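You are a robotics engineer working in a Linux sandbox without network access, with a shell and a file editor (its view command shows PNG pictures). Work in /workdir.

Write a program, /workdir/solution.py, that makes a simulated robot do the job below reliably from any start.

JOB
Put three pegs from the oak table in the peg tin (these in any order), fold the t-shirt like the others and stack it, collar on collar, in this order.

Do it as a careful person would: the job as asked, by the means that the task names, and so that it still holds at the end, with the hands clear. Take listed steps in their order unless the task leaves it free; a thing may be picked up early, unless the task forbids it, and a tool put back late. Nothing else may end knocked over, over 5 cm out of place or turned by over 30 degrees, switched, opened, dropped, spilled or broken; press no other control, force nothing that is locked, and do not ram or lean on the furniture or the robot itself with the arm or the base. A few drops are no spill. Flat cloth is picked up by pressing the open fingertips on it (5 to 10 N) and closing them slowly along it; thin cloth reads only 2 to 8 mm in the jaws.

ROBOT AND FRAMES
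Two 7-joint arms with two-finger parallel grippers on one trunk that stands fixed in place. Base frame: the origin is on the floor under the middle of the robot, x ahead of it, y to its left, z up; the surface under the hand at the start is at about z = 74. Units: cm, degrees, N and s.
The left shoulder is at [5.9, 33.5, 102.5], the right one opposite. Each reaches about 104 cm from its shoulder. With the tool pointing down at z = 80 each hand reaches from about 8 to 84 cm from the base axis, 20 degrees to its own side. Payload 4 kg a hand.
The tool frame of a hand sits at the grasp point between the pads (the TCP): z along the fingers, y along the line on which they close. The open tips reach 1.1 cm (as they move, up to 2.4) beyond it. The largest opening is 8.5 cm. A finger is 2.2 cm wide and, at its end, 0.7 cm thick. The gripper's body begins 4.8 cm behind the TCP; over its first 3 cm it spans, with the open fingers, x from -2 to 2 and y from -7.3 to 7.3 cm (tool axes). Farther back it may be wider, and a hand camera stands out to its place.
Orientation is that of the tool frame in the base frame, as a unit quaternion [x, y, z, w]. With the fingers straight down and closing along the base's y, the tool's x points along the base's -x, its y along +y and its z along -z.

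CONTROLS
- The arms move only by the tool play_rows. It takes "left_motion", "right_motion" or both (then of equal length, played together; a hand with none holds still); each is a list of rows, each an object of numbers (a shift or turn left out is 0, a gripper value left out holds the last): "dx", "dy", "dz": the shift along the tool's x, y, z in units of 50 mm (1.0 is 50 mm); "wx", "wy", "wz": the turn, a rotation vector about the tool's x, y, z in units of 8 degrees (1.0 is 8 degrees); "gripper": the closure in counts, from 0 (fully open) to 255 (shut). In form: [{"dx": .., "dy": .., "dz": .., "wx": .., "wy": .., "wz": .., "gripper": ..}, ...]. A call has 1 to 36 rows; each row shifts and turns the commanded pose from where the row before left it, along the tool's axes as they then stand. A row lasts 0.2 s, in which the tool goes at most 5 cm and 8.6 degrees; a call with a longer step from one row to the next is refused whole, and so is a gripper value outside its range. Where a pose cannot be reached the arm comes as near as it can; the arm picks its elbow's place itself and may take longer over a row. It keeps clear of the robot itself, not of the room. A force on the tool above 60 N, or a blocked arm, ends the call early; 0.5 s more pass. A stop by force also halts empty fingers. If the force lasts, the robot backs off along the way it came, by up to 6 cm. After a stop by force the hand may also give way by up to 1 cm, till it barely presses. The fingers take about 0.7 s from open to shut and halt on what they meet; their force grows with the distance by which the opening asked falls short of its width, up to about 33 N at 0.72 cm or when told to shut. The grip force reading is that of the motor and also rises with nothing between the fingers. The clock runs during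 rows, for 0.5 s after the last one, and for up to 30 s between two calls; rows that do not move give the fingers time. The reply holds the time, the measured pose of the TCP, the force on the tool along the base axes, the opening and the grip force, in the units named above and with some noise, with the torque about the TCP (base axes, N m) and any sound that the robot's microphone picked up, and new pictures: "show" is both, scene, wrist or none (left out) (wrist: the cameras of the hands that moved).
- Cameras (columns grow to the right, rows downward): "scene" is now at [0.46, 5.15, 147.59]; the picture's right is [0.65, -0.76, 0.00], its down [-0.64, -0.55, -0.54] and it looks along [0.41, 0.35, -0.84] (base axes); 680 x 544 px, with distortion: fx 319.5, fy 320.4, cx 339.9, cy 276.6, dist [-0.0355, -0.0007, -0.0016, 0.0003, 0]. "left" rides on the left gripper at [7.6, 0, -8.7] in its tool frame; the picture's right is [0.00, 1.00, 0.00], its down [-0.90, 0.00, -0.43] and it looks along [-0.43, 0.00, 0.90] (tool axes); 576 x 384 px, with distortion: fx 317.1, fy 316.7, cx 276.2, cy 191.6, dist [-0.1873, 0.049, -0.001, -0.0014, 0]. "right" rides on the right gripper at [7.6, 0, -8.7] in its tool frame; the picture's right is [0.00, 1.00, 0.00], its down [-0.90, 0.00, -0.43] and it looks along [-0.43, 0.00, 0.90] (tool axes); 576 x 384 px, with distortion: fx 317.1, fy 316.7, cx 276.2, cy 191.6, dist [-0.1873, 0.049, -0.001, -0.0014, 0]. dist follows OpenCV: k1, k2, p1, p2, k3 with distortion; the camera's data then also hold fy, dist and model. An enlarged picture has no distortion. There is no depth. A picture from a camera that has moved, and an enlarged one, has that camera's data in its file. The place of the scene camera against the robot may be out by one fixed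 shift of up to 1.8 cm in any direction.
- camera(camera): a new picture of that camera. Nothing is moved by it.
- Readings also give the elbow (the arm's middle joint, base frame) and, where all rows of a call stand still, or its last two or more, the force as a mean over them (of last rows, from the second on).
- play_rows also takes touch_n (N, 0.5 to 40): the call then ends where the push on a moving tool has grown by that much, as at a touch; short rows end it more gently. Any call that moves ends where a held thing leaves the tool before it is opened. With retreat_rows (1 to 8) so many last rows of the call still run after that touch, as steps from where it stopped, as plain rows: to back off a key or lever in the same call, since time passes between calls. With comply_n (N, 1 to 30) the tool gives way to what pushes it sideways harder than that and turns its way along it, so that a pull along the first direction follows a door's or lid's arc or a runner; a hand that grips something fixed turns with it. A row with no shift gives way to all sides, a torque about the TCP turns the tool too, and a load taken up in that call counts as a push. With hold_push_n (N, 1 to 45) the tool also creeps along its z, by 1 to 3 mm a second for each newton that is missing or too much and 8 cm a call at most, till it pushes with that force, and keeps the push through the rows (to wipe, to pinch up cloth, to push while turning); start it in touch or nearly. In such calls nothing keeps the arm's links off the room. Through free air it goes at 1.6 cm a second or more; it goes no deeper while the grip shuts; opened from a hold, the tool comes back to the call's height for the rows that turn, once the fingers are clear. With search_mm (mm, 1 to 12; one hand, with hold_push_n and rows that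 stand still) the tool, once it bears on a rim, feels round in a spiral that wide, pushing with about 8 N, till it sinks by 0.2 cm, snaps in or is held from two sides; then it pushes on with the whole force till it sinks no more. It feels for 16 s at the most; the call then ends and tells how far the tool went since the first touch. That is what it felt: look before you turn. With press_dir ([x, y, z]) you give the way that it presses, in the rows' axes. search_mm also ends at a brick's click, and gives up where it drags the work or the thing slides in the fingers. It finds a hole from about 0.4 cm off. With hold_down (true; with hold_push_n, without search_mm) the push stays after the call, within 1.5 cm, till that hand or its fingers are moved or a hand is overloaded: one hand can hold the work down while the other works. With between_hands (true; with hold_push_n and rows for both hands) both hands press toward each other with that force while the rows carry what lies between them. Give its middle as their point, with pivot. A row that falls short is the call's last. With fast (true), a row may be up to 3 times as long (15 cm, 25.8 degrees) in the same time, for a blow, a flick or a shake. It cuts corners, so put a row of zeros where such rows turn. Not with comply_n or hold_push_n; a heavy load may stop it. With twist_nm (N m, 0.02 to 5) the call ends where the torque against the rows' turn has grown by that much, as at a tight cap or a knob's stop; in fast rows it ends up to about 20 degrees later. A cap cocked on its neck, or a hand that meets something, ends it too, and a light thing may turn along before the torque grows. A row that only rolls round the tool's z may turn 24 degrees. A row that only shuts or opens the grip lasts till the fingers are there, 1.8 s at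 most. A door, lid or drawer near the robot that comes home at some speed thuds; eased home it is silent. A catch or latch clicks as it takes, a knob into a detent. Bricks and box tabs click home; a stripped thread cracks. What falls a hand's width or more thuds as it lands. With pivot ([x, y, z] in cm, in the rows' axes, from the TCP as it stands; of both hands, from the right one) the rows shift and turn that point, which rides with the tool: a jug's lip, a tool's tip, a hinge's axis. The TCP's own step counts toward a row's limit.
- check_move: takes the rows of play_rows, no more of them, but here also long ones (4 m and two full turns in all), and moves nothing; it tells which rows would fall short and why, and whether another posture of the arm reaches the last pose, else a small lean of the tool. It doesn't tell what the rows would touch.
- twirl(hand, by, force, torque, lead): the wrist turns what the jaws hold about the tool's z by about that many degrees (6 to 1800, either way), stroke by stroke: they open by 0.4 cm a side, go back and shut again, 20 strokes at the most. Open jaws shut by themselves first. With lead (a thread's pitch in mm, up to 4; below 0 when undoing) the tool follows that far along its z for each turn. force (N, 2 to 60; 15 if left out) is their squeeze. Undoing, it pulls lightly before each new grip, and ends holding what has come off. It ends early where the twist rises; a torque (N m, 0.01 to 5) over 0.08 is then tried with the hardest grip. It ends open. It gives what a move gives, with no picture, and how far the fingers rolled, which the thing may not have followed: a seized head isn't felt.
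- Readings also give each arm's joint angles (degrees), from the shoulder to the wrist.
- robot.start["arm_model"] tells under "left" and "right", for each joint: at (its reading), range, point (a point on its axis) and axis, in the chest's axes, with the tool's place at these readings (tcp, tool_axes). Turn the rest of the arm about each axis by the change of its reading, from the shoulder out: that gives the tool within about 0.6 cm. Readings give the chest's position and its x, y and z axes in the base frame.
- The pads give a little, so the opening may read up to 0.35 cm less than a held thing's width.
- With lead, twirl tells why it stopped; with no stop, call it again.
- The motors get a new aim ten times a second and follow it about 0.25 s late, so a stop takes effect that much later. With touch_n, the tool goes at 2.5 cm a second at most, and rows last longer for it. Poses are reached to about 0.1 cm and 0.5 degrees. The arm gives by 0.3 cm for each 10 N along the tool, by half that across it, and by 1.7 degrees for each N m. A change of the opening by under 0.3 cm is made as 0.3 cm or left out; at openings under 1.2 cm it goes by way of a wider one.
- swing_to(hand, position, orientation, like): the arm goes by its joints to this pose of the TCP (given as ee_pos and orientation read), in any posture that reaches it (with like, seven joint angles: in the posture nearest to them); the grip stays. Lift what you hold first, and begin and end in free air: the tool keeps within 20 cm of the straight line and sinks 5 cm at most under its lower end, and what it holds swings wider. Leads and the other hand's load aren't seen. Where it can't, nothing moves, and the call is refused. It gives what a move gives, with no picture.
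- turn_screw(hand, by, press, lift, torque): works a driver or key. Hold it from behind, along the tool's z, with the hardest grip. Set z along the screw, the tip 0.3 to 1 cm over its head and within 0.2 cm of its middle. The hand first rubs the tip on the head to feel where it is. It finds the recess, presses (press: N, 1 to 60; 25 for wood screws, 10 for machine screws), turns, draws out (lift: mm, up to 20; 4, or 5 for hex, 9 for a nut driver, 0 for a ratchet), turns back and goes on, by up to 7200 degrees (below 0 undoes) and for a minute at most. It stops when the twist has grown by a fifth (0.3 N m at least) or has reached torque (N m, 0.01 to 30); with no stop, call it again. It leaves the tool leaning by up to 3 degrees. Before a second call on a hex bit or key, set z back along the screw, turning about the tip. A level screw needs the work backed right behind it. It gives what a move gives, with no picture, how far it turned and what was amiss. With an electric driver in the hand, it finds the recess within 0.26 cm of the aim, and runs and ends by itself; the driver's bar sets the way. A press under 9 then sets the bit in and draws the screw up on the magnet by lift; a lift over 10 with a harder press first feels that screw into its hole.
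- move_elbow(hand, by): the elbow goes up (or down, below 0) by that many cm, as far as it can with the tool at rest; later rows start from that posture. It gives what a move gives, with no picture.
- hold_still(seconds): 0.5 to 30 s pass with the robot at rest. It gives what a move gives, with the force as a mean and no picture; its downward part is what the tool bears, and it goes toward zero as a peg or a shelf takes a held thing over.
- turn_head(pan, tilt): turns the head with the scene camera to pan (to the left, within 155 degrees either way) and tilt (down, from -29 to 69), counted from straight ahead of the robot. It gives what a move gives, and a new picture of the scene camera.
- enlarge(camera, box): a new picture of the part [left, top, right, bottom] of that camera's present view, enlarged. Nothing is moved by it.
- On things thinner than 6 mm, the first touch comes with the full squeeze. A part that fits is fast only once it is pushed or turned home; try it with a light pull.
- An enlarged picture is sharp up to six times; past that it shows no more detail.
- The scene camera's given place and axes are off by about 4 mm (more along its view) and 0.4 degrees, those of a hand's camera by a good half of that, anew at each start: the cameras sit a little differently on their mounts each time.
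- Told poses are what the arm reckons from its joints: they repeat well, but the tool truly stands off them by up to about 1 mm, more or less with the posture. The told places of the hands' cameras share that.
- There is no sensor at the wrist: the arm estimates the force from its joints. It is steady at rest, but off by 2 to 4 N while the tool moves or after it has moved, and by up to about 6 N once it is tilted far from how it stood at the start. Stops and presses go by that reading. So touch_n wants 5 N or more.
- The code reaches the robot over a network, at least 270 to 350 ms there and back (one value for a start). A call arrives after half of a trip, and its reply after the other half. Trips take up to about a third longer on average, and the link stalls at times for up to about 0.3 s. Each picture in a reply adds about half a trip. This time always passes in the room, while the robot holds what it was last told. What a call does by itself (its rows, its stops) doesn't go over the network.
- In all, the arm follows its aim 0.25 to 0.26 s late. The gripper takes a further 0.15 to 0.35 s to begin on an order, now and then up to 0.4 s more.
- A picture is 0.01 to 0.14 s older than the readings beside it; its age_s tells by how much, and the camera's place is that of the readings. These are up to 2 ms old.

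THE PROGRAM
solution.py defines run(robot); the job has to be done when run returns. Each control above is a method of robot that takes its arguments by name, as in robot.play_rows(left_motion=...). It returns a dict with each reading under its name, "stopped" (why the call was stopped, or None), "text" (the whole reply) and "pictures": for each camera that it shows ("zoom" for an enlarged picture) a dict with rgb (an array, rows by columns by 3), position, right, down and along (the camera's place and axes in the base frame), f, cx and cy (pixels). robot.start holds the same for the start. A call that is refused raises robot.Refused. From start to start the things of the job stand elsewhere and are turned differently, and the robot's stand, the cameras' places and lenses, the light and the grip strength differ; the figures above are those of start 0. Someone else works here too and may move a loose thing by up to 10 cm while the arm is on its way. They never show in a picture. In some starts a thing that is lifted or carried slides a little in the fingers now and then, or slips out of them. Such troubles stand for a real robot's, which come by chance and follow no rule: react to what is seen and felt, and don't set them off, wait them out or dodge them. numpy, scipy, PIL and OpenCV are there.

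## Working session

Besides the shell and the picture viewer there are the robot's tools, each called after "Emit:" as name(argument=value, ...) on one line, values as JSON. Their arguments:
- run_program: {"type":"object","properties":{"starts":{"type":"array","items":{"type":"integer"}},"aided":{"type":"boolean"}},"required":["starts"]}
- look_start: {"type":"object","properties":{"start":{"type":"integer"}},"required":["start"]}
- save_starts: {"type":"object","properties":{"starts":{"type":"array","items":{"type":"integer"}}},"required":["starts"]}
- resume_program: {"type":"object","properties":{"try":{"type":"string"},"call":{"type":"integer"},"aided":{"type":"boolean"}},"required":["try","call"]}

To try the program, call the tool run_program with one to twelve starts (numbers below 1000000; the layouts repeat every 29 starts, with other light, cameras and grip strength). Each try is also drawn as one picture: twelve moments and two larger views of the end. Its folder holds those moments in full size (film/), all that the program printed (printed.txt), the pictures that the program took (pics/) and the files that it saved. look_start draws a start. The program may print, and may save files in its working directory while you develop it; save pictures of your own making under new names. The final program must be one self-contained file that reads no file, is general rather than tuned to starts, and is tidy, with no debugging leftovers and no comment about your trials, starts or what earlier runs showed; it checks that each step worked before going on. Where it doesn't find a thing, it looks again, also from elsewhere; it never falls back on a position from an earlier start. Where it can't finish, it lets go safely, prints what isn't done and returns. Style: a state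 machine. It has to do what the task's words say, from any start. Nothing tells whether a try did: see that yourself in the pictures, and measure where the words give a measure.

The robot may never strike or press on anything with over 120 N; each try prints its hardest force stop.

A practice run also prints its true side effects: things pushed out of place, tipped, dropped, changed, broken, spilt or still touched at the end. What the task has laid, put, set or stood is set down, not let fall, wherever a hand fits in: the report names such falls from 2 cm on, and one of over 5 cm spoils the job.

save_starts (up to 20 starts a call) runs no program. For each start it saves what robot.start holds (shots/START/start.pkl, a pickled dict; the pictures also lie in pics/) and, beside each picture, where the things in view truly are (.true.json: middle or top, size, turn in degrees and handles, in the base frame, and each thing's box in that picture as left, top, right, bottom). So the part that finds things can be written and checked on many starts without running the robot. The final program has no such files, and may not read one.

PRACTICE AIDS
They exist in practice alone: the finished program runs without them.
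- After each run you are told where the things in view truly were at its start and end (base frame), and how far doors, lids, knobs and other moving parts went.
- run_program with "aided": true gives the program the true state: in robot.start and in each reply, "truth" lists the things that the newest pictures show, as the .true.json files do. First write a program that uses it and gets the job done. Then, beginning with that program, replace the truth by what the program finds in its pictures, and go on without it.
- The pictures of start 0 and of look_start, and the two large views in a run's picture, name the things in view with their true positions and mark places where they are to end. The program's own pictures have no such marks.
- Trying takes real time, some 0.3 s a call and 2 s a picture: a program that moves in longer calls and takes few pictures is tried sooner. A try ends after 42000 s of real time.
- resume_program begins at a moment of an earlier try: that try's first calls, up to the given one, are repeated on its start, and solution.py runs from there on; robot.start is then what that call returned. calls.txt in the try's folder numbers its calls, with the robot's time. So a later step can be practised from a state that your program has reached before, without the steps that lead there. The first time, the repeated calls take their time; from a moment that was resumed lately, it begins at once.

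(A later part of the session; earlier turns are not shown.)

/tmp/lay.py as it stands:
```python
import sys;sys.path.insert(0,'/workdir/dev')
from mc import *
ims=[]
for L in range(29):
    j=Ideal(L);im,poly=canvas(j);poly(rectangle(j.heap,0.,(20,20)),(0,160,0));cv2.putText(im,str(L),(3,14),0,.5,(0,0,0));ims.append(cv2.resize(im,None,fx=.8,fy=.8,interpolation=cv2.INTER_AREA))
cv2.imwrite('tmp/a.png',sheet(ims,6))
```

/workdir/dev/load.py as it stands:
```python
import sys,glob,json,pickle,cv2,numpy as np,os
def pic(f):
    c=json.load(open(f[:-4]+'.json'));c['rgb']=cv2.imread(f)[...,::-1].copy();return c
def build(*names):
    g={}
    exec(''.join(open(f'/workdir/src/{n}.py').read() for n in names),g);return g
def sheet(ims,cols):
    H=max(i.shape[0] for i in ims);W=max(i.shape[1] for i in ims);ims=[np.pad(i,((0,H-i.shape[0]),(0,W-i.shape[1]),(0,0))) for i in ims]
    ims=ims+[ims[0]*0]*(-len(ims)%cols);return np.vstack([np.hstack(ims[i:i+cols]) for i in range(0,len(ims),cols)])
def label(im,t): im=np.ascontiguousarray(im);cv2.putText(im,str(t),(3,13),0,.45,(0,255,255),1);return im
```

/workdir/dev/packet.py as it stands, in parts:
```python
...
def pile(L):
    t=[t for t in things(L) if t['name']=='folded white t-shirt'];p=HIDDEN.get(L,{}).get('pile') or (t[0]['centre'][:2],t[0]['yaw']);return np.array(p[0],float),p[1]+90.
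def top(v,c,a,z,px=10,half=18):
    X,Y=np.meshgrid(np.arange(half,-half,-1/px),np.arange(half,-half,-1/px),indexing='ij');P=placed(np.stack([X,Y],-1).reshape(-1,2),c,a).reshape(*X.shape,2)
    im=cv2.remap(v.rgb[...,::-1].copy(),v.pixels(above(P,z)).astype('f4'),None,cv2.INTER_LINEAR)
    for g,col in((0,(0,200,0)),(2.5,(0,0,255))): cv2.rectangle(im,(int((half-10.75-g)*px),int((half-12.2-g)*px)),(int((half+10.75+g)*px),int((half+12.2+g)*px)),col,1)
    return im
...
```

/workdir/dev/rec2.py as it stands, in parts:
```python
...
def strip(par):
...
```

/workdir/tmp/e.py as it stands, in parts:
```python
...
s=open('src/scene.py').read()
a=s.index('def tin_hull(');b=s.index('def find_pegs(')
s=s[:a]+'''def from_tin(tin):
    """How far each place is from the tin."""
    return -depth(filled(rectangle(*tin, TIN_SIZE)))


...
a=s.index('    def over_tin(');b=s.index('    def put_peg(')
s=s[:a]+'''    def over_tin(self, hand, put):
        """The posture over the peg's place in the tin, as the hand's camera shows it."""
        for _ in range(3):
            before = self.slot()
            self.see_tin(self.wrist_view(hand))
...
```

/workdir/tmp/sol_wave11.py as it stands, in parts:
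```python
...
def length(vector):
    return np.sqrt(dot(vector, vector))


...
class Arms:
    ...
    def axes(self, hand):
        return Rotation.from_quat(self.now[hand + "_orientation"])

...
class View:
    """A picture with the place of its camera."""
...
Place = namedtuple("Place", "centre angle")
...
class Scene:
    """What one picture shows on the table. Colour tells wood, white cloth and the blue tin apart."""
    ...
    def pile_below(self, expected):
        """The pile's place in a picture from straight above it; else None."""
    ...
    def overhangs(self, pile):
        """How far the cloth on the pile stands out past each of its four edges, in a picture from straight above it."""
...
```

View /workdir/tmp/a.png

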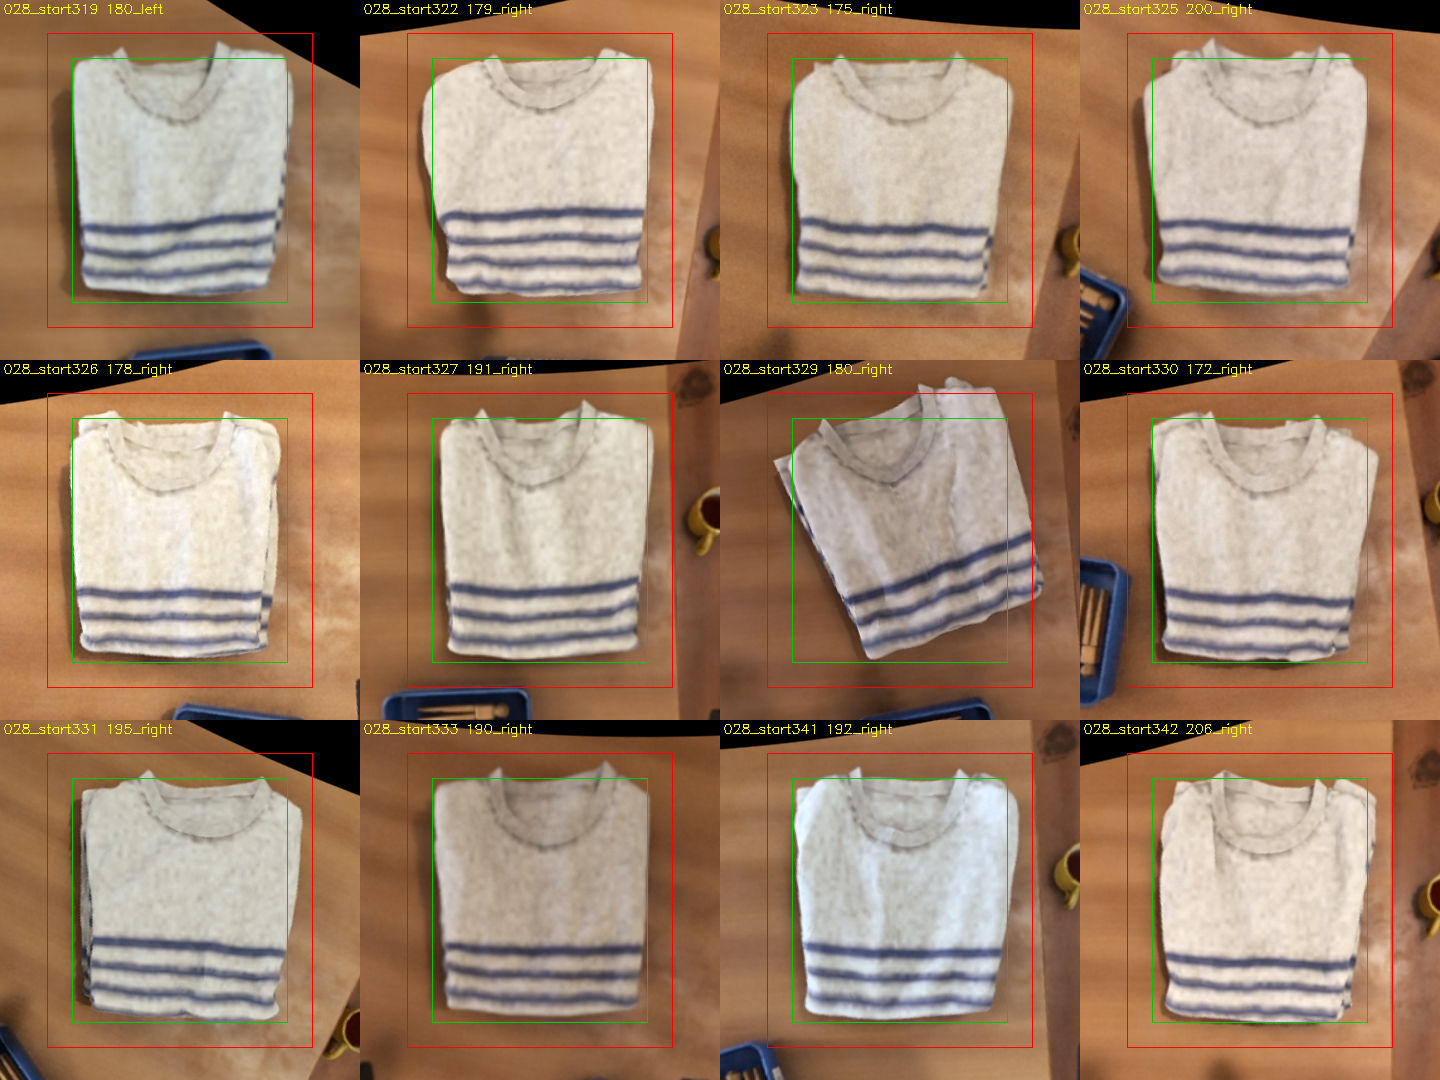

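```bash
cd /workdir && export OMP_NUM_THREADS=1 OPENBLAS_NUM_THREADS=1 && cat dev/packet.py | head -40; cat > tmp/v.py <<'EOF'
import sys;sys.path.insert(0,'dev')
from load import *
globals().update(build('arms','view'))
import packet
d='runs/028_start329';c,a=packet.pile(10);print(c,a)
ims=[]
for f in sorted(glob.glob(d+'/pics/*.png')):
    p=pic(f)
    if p['position'][2]<105: continue
    im=packet.top(View(p),c,a,3.7,7)
    if (im.sum(-1)>0).mean()>.8: ims.append(label(im,os.path.basename(f)))
cv2.imwrite('tmp/a.png',sheet(ims,7))
EOF
python3 tmp/v.py
```

```text
"""packet.py RUNS: the finished packet from above in the true pile's frame (lines: pile, and 2.5 cm round it)."""
from load import *
import re
globals().update(build('arms','view'))
from lay import things
from fake import HIDDEN
def pile(L):
    t=[t for t in things(L) if t['name']=='folded white t-shirt'];p=HIDDEN.get(L,{}).get('pile') or (t[0]['centre'][:2],t[0]['yaw']);return np.array(p[0],float),p[1]+90.
def top(v,c,a,z,px=10,half=18):
    X,Y=np.meshgrid(np.arange(half,-half,-1/px),np.arange(half,-half,-1/px),indexing='ij');P=placed(np.stack([X,Y],-1).reshape(-1,2),c,a).reshape(*X.shape,2)
    im=cv2.remap(v.rgb[...,::-1].copy(),v.pixels(above(P,z)).astype('f4'),None,cv2.INTER_LINEAR)
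    for g,col in((0,(0,200,0)),(2.5,(0,0,255))): cv2.rectangle(im,(int((half-10.75-g)*px),int((half-12.2-g)*px)),(int((half+10.75+g)*px),int((half+12.2+g)*px)),col,1)
    return im
if __name__=='__main__':
    ims=[]
    for d in sys.argv[1:]:
        c,a=pile(int(d.split('start')[1])%29);F=sorted(glob.glob(d+'/st*.pkl'));S=[pickle.load(open(f,'rb')) for f in F[-4:]]
        s=pickle.load(open(F[4],'rb'));cor=S[-1]['job']['correction'];ims.append(label(top(View(list(s['pictures'].values())[0],cor),c,a,3.9),'before'))
        for s in (S[0],S[2],S[3]):
            k,p=list(s['pictures'].items())[0];ims.append(label(top(View(p,cor if k in('zoom','scene') else 0.),c,a,5.6),d[-11:]+k))
    cv2.imwrite('tmp/a.png',sheet(ims,4))
[ 73. -14.] -5.0
```

View /workdir/tmp/a.png

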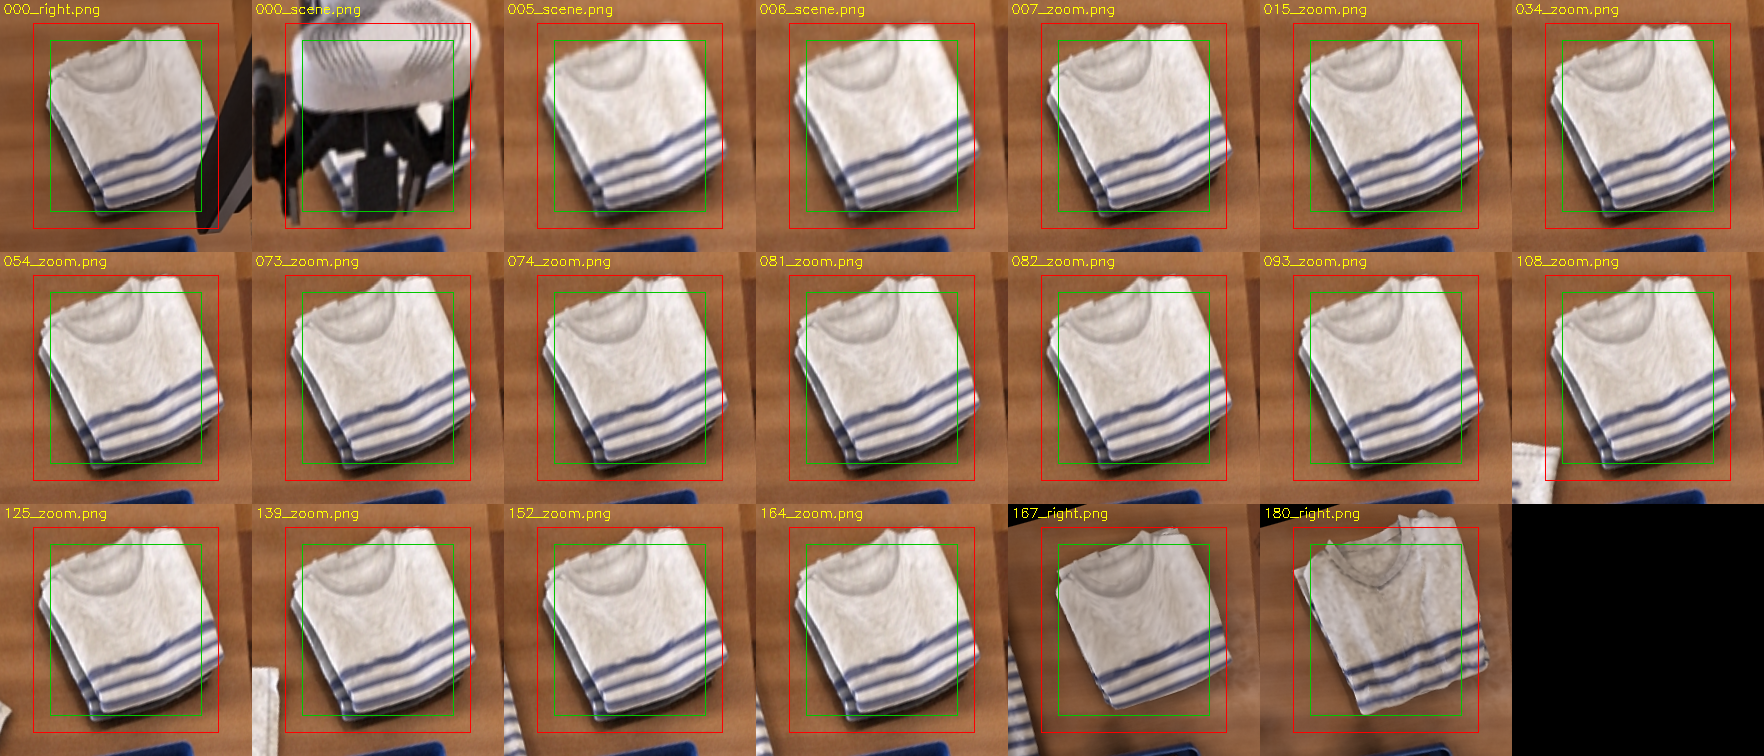

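```bash
cd /workdir && export OMP_NUM_THREADS=1 OPENBLAS_NUM_THREADS=1 && cat > dev/final2.py <<'EOF'
"""final2.py RUNS: the pile before, and the finished packet, from the hand's camera in the frame of the pile as it stood."""
from load import *
globals().update(build('arms','view','scene'))
import packet
ims=[];PX=int(os.environ.get('PX',9))
for d in sys.argv[1:]:
    c,a=packet.pile(int(d.split('start')[1])%29)
    V=[View(pic(f)) for f in sorted(glob.glob(d+'/pics/*.png')) if f.endswith(('left.png','right.png')) and not os.path.basename(f).startswith('000')]
    V=[v for v in V if v.position[2]>114 and length(v.position[:2]-c)<18]
    for v in V: v.rgb[205:,:]=v.rgb[205:,:]*1
    def scene(v):
        w=View(dict(rgb=v.rgb.copy(),position=v.position,right=v.axes[0],down=v.axes[1],along=v.axes[2],f=v.focal[0],fy=v.focal[1],cx=v.centre[0],cy=v.centre[1],dist=v.lens));w.rgb[240:]=0;return Scene(w,c)
    before=V[-2];s=scene(before)
    P=next(filter(None,(s.pile_below(Place(c,a+t)) for t in (0,15,-15))),None)
    if P is None: print(d,'no pile fit');P=Place(c,a)
    o=scene(V[-1]).overhangs(P)
    print(d[5:],'pile fit - reference',(P.centre-c).round(1),round(P.angle-a),'| past collar/left %.1f %.1f fold/right %.1f %.1f'%tuple(o.ravel()),'| size diff',o.sum(0).round(1))
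    ims.append(label(packet.top(V[-1],*P,5.4,PX),d[-8:]))
cv2.imwrite('tmp/a.png',sheet(ims,int(os.environ.get('COLS',4))))
EOF
python3 dev/final2.py runs/028_*
```

```text
028_start319 pile fit - reference [-0.1 -0.1] -1 | past collar/left 1.7 0.3 fold/right -0.7 0.6 | size diff [1.1 0.9]
028_start322 pile fit - reference [ 0.1 -0.3] -1 | past collar/left 1.0 1.6 fold/right -0.5 0.3 | size diff [0.5 1.9]
028_start323 pile fit - reference [-0.   0.1] -1 | past collar/left 0.6 0.5 fold/right -0.2 0.6 | size diff [0.3 1.1]
028_start325 pile fit - reference [ 0.1 -0.1] -2 | past collar/left 1.5 1.4 fold/right -0.7 -0.2 | size diff [0.9 1.2]
028_start326 pile fit - reference [-0.1  0.2] 0 | past collar/left 1.0 0.4 fold/right -0.6 -0.5 | size diff [ 0.4 -0.2]
028_start327 pile fit - reference [ 0.1 -0.4] 1 | past collar/left 1.5 -0.3 fold/right -0.3 0.4 | size diff [1.2 0.1]
028_start329 pile fit - reference [ 1.8 -1.6] 23 | past collar/left 0.6 -0.0 fold/right -0.4 1.8 | size diff [0.2 1.8]
028_start330 pile fit - reference [-0.2  0.1] -1 | past collar/left 0.8 0.4 fold/right -0.3 1.0 | size diff [0.5 1.4]
028_start331 pile fit - reference [-0.1 -0.3] -1 | past collar/left 0.8 -0.4 fold/right -0.2 1.2 | size diff [0.7 0.8]
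028_start333 pile fit - reference [0.  0.1] 0 | past collar/left 1.5 0.1 fold/right -0.6 0.3 | size diff [0.9 0.4]
028_start341 pile fit - reference [ 0.1 -0.1] -1 | past collar/left 0.9 0.3 fold/right -0.2 1.0 | size diff [0.7 1.3]
028_start342 pile fit - reference [-0.1 -0.1] 0 | past collar/left 0.9 -0.5 fold/right -0.0 0.7 | size diff [0.8 0.3]
```

View /workdir/tmp/a.png

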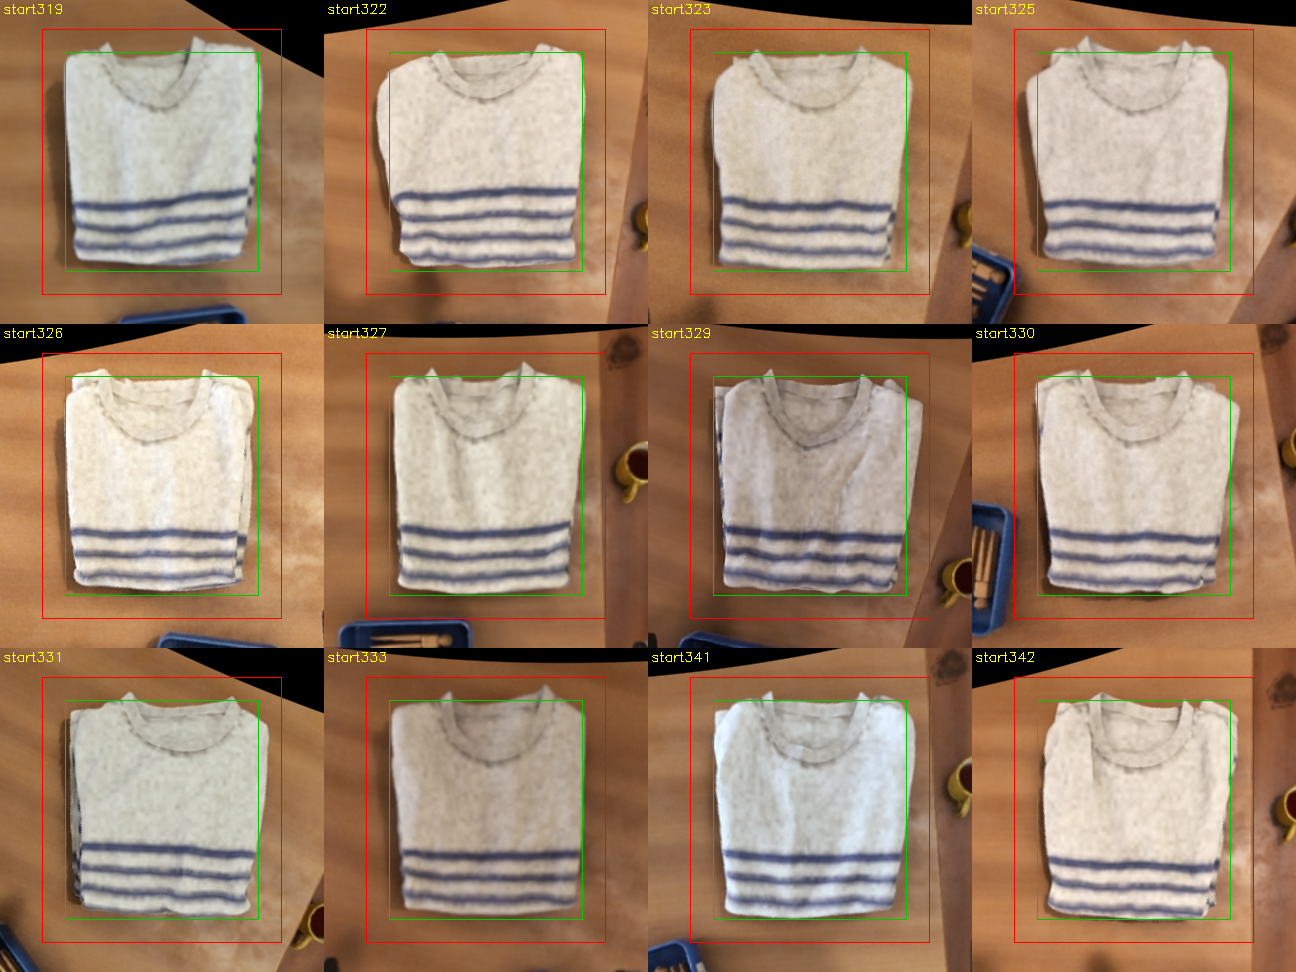

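```bash
cd /workdir && cat src/shirt.py && python3 - <<'EOF'
import ast,re,collections
s=open('solution.py').read();t=ast.parse(s)
names=collections.Counter(re.findall(r'[A-Za-z_]\w*',s))
defs=[n.name for n in ast.walk(t) if isinstance(n,(ast.FunctionDef,ast.ClassDef))]+[x.id for n in t.body if isinstance(n,ast.Assign) for g in n.targets for x in ast.walk(g) if isinstance(x,ast.Name)]
print('unused:',[d for d in defs if names[d]<2])
print('lines',s.count('\n'),'| open/pickle/truth:',re.findall(r'\bopen\(|pickle|truth|start \d',s))
print([l.strip() for l in s.splitlines() if 'print(' in l])
EOF
```

```text
# ---------------------------------------------------------------- the shirt

# The shirt's pattern is the flat shirt, measured from the hem's middle: toward the collar, and to the left.
SHIRT_LENGTH, HALF_WIDTH = 48.5, 17.3
HALF_OUTLINE = np.array([[0, 17.3], [29.3, 17.3], [28.5, 21.3], [37.5, 26.5], [43.3, 15.5], [47.1, 7],
                         [48.5, 5.4], [47.3, 3], [46.9, 0]])
HALF_SLEEVE_SWING = np.array([[0, 17.3], [19, 17.3], [24, 27], [42, 28], [48.5, 8]])
HALF_STRIPES = np.array([[5.3, 12.6], [32, 12.6]])
NECK = np.array([[46.0, 0.0]])
FOLD_WIDTH = 19.7  # between the side folds; hung by its middle, the strip widens to the pile's size at its ends
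FIRST_CREASE, SECOND_CREASE = 0.55, 0.25  # how far beyond the pinches the creases of the side folds form
CREEP = 0.6  # how far the first crease rolls outward while the second side is folded
FOLD_LINE = FOLD_WIDTH / 2 - FIRST_CREASE - CREEP  # from the middle line to the pinches
PATTERN_AT = np.array([40.0, 0.0])  # where the pattern lies in the plan-view fields of it
FLAT, SLEEVE_SWING, STRIPES = (depth(filled(both_sides(half) + PATTERN_AT))
                               for half in (HALF_OUTLINE, HALF_SLEEVE_SWING, HALF_STRIPES))


def shoulder_line(asides):
    """The pattern's upper edge at these distances from its middle line."""
    return np.stack([np.interp(abs(asides), HALF_OUTLINE[:2:-1, 1], HALF_OUTLINE[:2:-1, 0]), asides], axis=-1)


class Shirt:
    """The loose shirt, taken at the height at which its edge lies; `free` are the places that a hand can pinch."""

    def __init__(self, scene, mask, height, free):
        seen_at = scene.view.behind(above(PLAN, height))
        self.mask, self.free = sample(mask, seen_at), free
        self.shade, self.blue = np.log(sample(scene.light, seen_at) + 0.05), sample(scene.blue, seen_at)
        self.field, self.ring, self.centre = depth(self.mask), outline(self.mask), PLAN[self.mask].mean(axis=0)
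        self.place, self.face_up = self.match()

    def stripes(self):
        """Places, 3 cm apart, with stripes, and the bearings across them. A stripe is both darker and bluer."""
        bluer, darker = (slopes(field, 1) @ [1, 1j] * (self.field > 1.2) for field in (self.blue, -self.shade))
        strength, grain = (ndimage.gaussian_filter(bluer * other, 5)[::12, ::12] for other in (darker.conj(), darker))
        striped = (np.minimum(strength.real, abs(grain)) > 1e-3) & (self.field[::12, ::12] > 1.5)
        return PLAN[::12, ::12][striped], np.degrees(np.angle(grain[striped])) / 2

    def match(self):
        """The pattern's place that best explains edge and stripes (None for a heap), and whether the front is up."""
        run = np.cumsum(length(self.ring - np.roll(self.ring, 1, axis=0)))
        edge = self.ring[np.searchsorted(run, np.arange(0, run[-1], 2))]
        inward, flat_inward = sample(bearing(slopes(self.field, 4)), edge), bearing(slopes(FLAT, 4))
        marks, ways = self.stripes()
        centres, found = np.stack(grid(np.arange(12.0, 38), np.arange(-13.0, 14)), axis=-1), []
        for angle in np.arange(0.0, 360, 3):
            on_edge, on_marks = (placed(points - self.centre, centres + PATTERN_AT, -angle) for points in (edge, marks))
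            askew = wrap(sample(flat_inward, on_edge) + angle - inward)
            agrees = np.exp(-(sample(FLAT, on_edge) / 1.6) ** 2 - (askew / 25) ** 2)
            weights = np.where(abs(on_edge[..., 1]) > HALF_WIDTH + 2, 0.6, 1)
            outside = np.clip((-sample(SLEEVE_SWING, on_edge) - 1.5) / 3, 0, 1)
            front = 9 * np.clip(1 + sample(STRIPES, on_marks) / 2, 0, 1) @ np.exp(-(wrap(ways - angle, 180) / 20) ** 2)
            scores = 2 * (agrees * weights - outside).sum(axis=-1) + 0.06 * front
            best = scores.argmax()
            found.append((scores[best], Place(placed(-centres[[best]], self.centre, angle)[0], angle), front[best]))
        score, place, front = max(found, key=lambda result: result[0])
        return place if score > 47 else None, front > 60

    def at(self, points):
        """Where places of the pattern lie on the table."""
        return placed(points, *self.place)

    def inside(self, point, margin):
        """The nearest place that can be pinched with this much cloth all round it."""
        field = np.where(self.free, self.field, np.minimum(self.field, 0.1))
        places = PLAN[field >= min(margin, field.max())]
        return places[length(places - point).argmin()]

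    def extreme(self, direction):
        return self.ring[dot(self.ring, direction).argmax()]

    def ends(self):
        """The ends of a heap; first those that stick far out and lie smooth, as a sleeve or a corner does."""
        out = -sample(depth(opened(self.mask, min(4.5, self.field.max() - 0.5))), self.ring)
        ends = np.flatnonzero(out == ndimage.maximum_filter1d(out, 31, mode="wrap"))
        patches = [self.shade[(self.field > 0.8) & (length(PLAN - self.ring[end]) < 3.5)] for end in ends]
        roughness = [0.02 + (patch.std() if len(patch) > 8 else 1) for patch in patches]
        return self.ring[ends[np.argsort(-out[ends] / roughness)]]

    def crossing(self, point, direction):
        """Where a line through a place on the cloth leaves it, behind and ahead."""
        ends = []
        for way in (-1, 1):
            steps = point + way * np.arange(0, 70, 0.1)[:, None] * direction
            ends.append(steps[np.argmax(smooth_sample(self.field, steps) < 0)])
        return np.array(ends)

    def fit_top(self, asides, expected):
        """The pattern's place as a stretch of its upper edge tells it; None unless that lies flat and as expected."""
        top = shoulder_line(asides) - [SHIRT_LENGTH, 0]
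        guesses = placed([[SHIRT_LENGTH + up, aside] for up, aside in product((-2, 1), (-3, 0, 3))], *expected)
        fits = [fit(self.field, lambda x: placed(top, x[:2], x[2]), np.append(guess, expected.angle),
                    lambda x: [0.06 * (x[2] - expected.angle)]) for guess in guesses]
        numbers, miss = min(fits, key=lambda result: result[1])
        if miss > 0.65 or length(numbers[:2] - guesses.mean(axis=0)) > 5.5 or abs(numbers[2] - expected.angle) > 18:
            return None
        return Place(numbers[:2] - SHIRT_LENGTH * heading(numbers[2]), numbers[2])

    def collar(self, side):
        """The pattern's place as the collar and the shoulder of one side (1 is the left) tell it."""
        return self.fit_top(side * np.arange(-8, 13, 0.7), self.place)

    def fold_line(self, side):
        """The shoulder's end and the hem's end of a side's fold; None unless the cloth lies flat along it."""
        collar, along = self.collar(side), heading(self.place.angle)
        over_hem = self.at([[12, side * aside] for aside in (FOLD_LINE, 6, 13)])
        hem = np.array([self.crossing(point, along)[0] for point in over_hem])
        if collar is None or np.ptp(dot(hem, along)) > 2.5:
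            return None
        line = np.linspace(placed(shoulder_line(np.array([side * FOLD_LINE])), *collar)[0], hem[0], 9)
        flat = 43.9 < length(line[0] - line[-1]) < 49.5 and sample(self.field, line[2:-1]).min() > 3
        return (line[0], line[-1]) if flat else None
unused: []
lines 1796 | open/pickle/truth: []
['print(f"Not done: only {self.pegs_in} of the three pegs are in the tin.")', 'print("Not done: the t-shirt is not folded neatly on the pile.")', 'print("Not done: the tin is not back in its place.")', 'print(f"{state.__name__}: {trouble}")', 'print(f"The shirt stands out past the pile by {overhangs.max():.1f} cm.")']
```

```bash
cd /workdir && sed -n '/---- pegs/,/---- the tin/p' src/job.py
```

```text
    # ---- pegs

    def worth_trying(self, pegs):
        """The pegs, without the table's shining edge and what a close look has twice shown to be something else."""
        pegs = [peg for peg in pegs if sample(depth(self.scene.top), peg.centre) > 2.4
                and sum(length(peg.centre - place) < 3 for place in self.not_pegs) < 2]
        return pegs if self.peg_tries < MOST_PEG_TRIES else []

    def visible_pegs(self):
        return self.worth_trying(find_pegs(self.scene.view, self.scene.bare(), 0.11))

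    def slot(self, index=None):
        """The place in the tin of a peg; of the next one if none is named."""
        offset = SLOTS[self.pegs_in if index is None else index]
        return Place(self.tin.centre + offset * heading(self.tin.angle + 90), self.tin.angle)

    def peg_stop(self, peg):
        """A free place on the table that is easy to reach both from a peg's place and from the tin."""
        places = PLAN[::20, ::20][depth(self.scene.bare())[::20, ::20] > 7]
        index, angles = grid(np.arange(len(places)), np.arange(0.0, 180, 30))
        stops = Place(places[index], angles)
        costs = carry_cost(peg_carries(peg, stops, 50)) + carry_cost(peg_carries(stops, self.slot(), 28))
        costs += length(stops.centre - peg.centre) / 100
        costs += sum(5 * (length(stops.centre - other.centre) < 12) for other in self.visible_pegs())
        return Place(stops.centre[costs.argmin()], angles[costs.argmin()])

    def pegs_below(self, view, place, clear=0.13):
        """The pegs that a hand's picture shows on the table near a place."""
        below = Scene(view, self.table)
        bare = (self.scene.bare() | below.bare(0.1)) & ~below.covered(self.tin, TIN_SIZE - 1, TIN_HEIGHT)
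        return self.worth_trying(find_pegs(view, bare & (length(PLAN - place) < 17), clear))

    def move_peg(self):
        """Take a peg to the tin or, where no one hand reaches both, to a stop at which the other hand takes it over."""
        self.look()
        pegs, self.found_pegs = self.found_pegs + self.visible_pegs(), []
        if self.pegs_in == 3 or not pegs:
            return self.check_tin
        self.peg_tries += 1
        if sample(from_tin(self.tin), pegs[0].centre) < 5.5 and self.slides < 3:
            self.free_peg(*pegs)
            return self.move_peg
        home = carry_cost(peg_carries(pegs[0], self.slot(), 28)) < OUT_OF_REACH
        goal, steepest = (self.slot(), 28) if home else (self.peg_stop(pegs[0]), 50)
        hand, pick, put = best_carry(peg_carries(pegs[0], goal, steepest))
        self.move(self.arcs({hand: pick._replace(tip=pick.tip + 15 * UP)}, 5.0), 1.5)
        seen = self.pegs_below(self.wrist_view(hand), pegs[0].centre, 0.09)
        near = [peg for peg in seen if length(peg.centre - pegs[0].centre) < 3]
        if not near:
            self.not_pegs.append(pegs[0].centre)
            raise Trouble("the hand's camera shows no peg there")
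        _, pick, put = best_carry({hand: peg_carries(near[0], goal, steepest)[hand]})
        there = self.way(hand, pick, put)
        self.take_peg(hand, pick)
        try:
            self.move(there)
            self.put_peg(hand, self.over_tin(hand, put) if home else put)
        except Trouble:
            if self.opening(hand) > 0.4:
                self.move(self.way(hand, self.posture(hand), pick))
                self.put_peg(hand, pick)
            raise
        self.pegs_in += int(home)
        return self.move_peg

    def way(self, hand, start, end, higher=0.0):
        cloth = self.scene.cloth()
        heap = cloth & ~self.scene.covered(self.pile, PILE_SIZE + 4, PILE_HEIGHT)
        near_things = depth(cloth | self.scene.tin_mask) > -8
        heights = np.maximum(np.interp(depth(heap), [-7, -3, 3], [5.5, 9, 16]), 8.5 * near_things) + higher
        return peg_way(hand, start, end, np.minimum(depth(self.scene.top) + 1, -depth(cloth)), heights)

    def take_peg(self, hand, pick, leeway=0.6):
        """Go down round a peg and grip it. The fingers may meet something `leeway` short of their place."""
        down = pick._replace(tip=pick.tip + 1.1 * length(pick.pointing[:2]) * UP)
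        self.move([{hand: down._replace(tip=down.tip + rise * UP)} for rise in (7, 1.9 + leeway)])
        if self.move([{hand: down}], 0.2, touch_n=12) and self.tip(hand)[2] > down.tip[2] + leeway:
            raise Trouble("a finger came down on something")
        self.grip([hand], 0)
        if not 0.4 < self.opening(hand) < 2.3:
            self.let_go([hand])
            raise Trouble("the jaws missed the peg")

    def over_tin(self, hand, put):
        """The posture over the peg's place in the tin, as the hand's camera shows it."""
        for _ in range(3):
            before = self.slot()
            self.see_tin(self.wrist_view(hand))
            turn = self.tin.angle - before.angle
            pointing = Rotation.from_euler("z", turn, degrees=True).apply(put.pointing)
            put = Posture(above(self.slot().centre, 0), pointing, put.yaw + turn)
            if length(self.slot().centre - before.centre) < 2.5:
                return put
            self.move([{hand: put._replace(tip=above(put.tip, 9))}])
        raise Trouble("the tin does not stay under the hand")

    def put_peg(self, hand, put, highest=4.2):
        """Lower the peg till it touches, and let it go unless the fingertips are then above `highest`."""
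        self.move([{hand: put._replace(tip=above(put.tip, height))} for height in (7.5, 6)])
        self.move([{hand: put._replace(tip=above(put.tip, -0.2))}], 0.15, touch_n=7)
        if self.opening(hand) < 0.4 or self.tip(hand)[2] > TABLE + highest:
            raise Trouble("the peg did not come down in its place")
        self.grip([hand], 2.6)
        self.move([{hand: put._replace(tip=above(put.tip, 8))}])

    def check_tin(self):
        """Count the pegs in the tin. One that has slipped into it, or onto its rim, goes back on the table first."""
        self.look()
        view = self.wrist_view(self.look_down(self.tin.centre, 24, 2.5))
        astride = self.see_tin(view) and peg_on_rim(view, self.tin)
        inside, outside = pegs_in_tin(view, self.tin), self.visible_pegs()
        count = min(len(inside), max(3 - len(outside), self.pegs_in))
        self.pegs_in = min(self.pegs_in, count)
        if self.pegs_in < 3 and astride and self.tin_picks < 5:
            self.take_from_tin(astride, TIN_HEIGHT)
            return self.check_tin
        if self.pegs_in < count and self.tin_picks < 3:
            self.take_from_tin(self.stray(inside), TIN_FLOOR)
            return self.check_tin
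        self.pegs_in = count
        if count == 3:
            return self.make_way
        self.found_pegs = (outside or self.pegs_below(view, self.tin.centre))[:1]
        if self.found_pegs:
            return self.move_peg
        return self.search_pegs if self.peg_searches < 2 else self.make_way

    def stray(self, pegs):
        """Of the pegs in the tin, the one that lies least like those that were put there."""
        for centre, angle in map(self.slot, range(self.pegs_in)):
            pegs = sorted(pegs, key=lambda peg: length(peg.centre - centre) + abs(wrap(peg.angle - angle, 180)) / 9)[1:]
        return pegs[0]

    def take_from_tin(self, peg, height):
        """Take a peg from the tin's rim or floor, and put it on the table."""
        self.tin_picks += 1
        stop, inside = self.peg_stop(peg), height < TIN_HEIGHT
        hand, pick, put = best_carry({hand: (peg_postures(hand, peg, 5, 28), peg_postures(hand, stop, 40, 50))
                                      for hand in HANDS})
        pick = (leant_from_wall(pick, self.tin) if inside else pick)._replace(tip=pick.tip + height * UP)
        if self.parked(hand):
            self.park()
        self.move(self.arcs({hand: pick._replace(tip=pick.tip + 15 * UP)}, 2.9 if inside else 4.5), 1.5)
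        self.take_peg(hand, pick, 2.2)
        self.move(self.way(hand, pick, put, height))
        self.put_peg(hand, put, 7)

    def search_pegs(self):
        """Look with a hand's camera at the places that the heap, the pile and the tin hide from the head."""
        self.peg_searches += 1
        for thing in [*pieces(self.scene.white, 100), self.scene.tin_mask]:
            for place in sorted(PLAN[thing], key=length)[-1:]:
                self.found_pegs = self.pegs_below(self.wrist_view(self.look_down(place, 22, 8)), place)[:1]
                if self.found_pegs:
                    self.peg_searches -= 1
                    return self.move_peg
        return self.move_peg

    # ---- the tin
```

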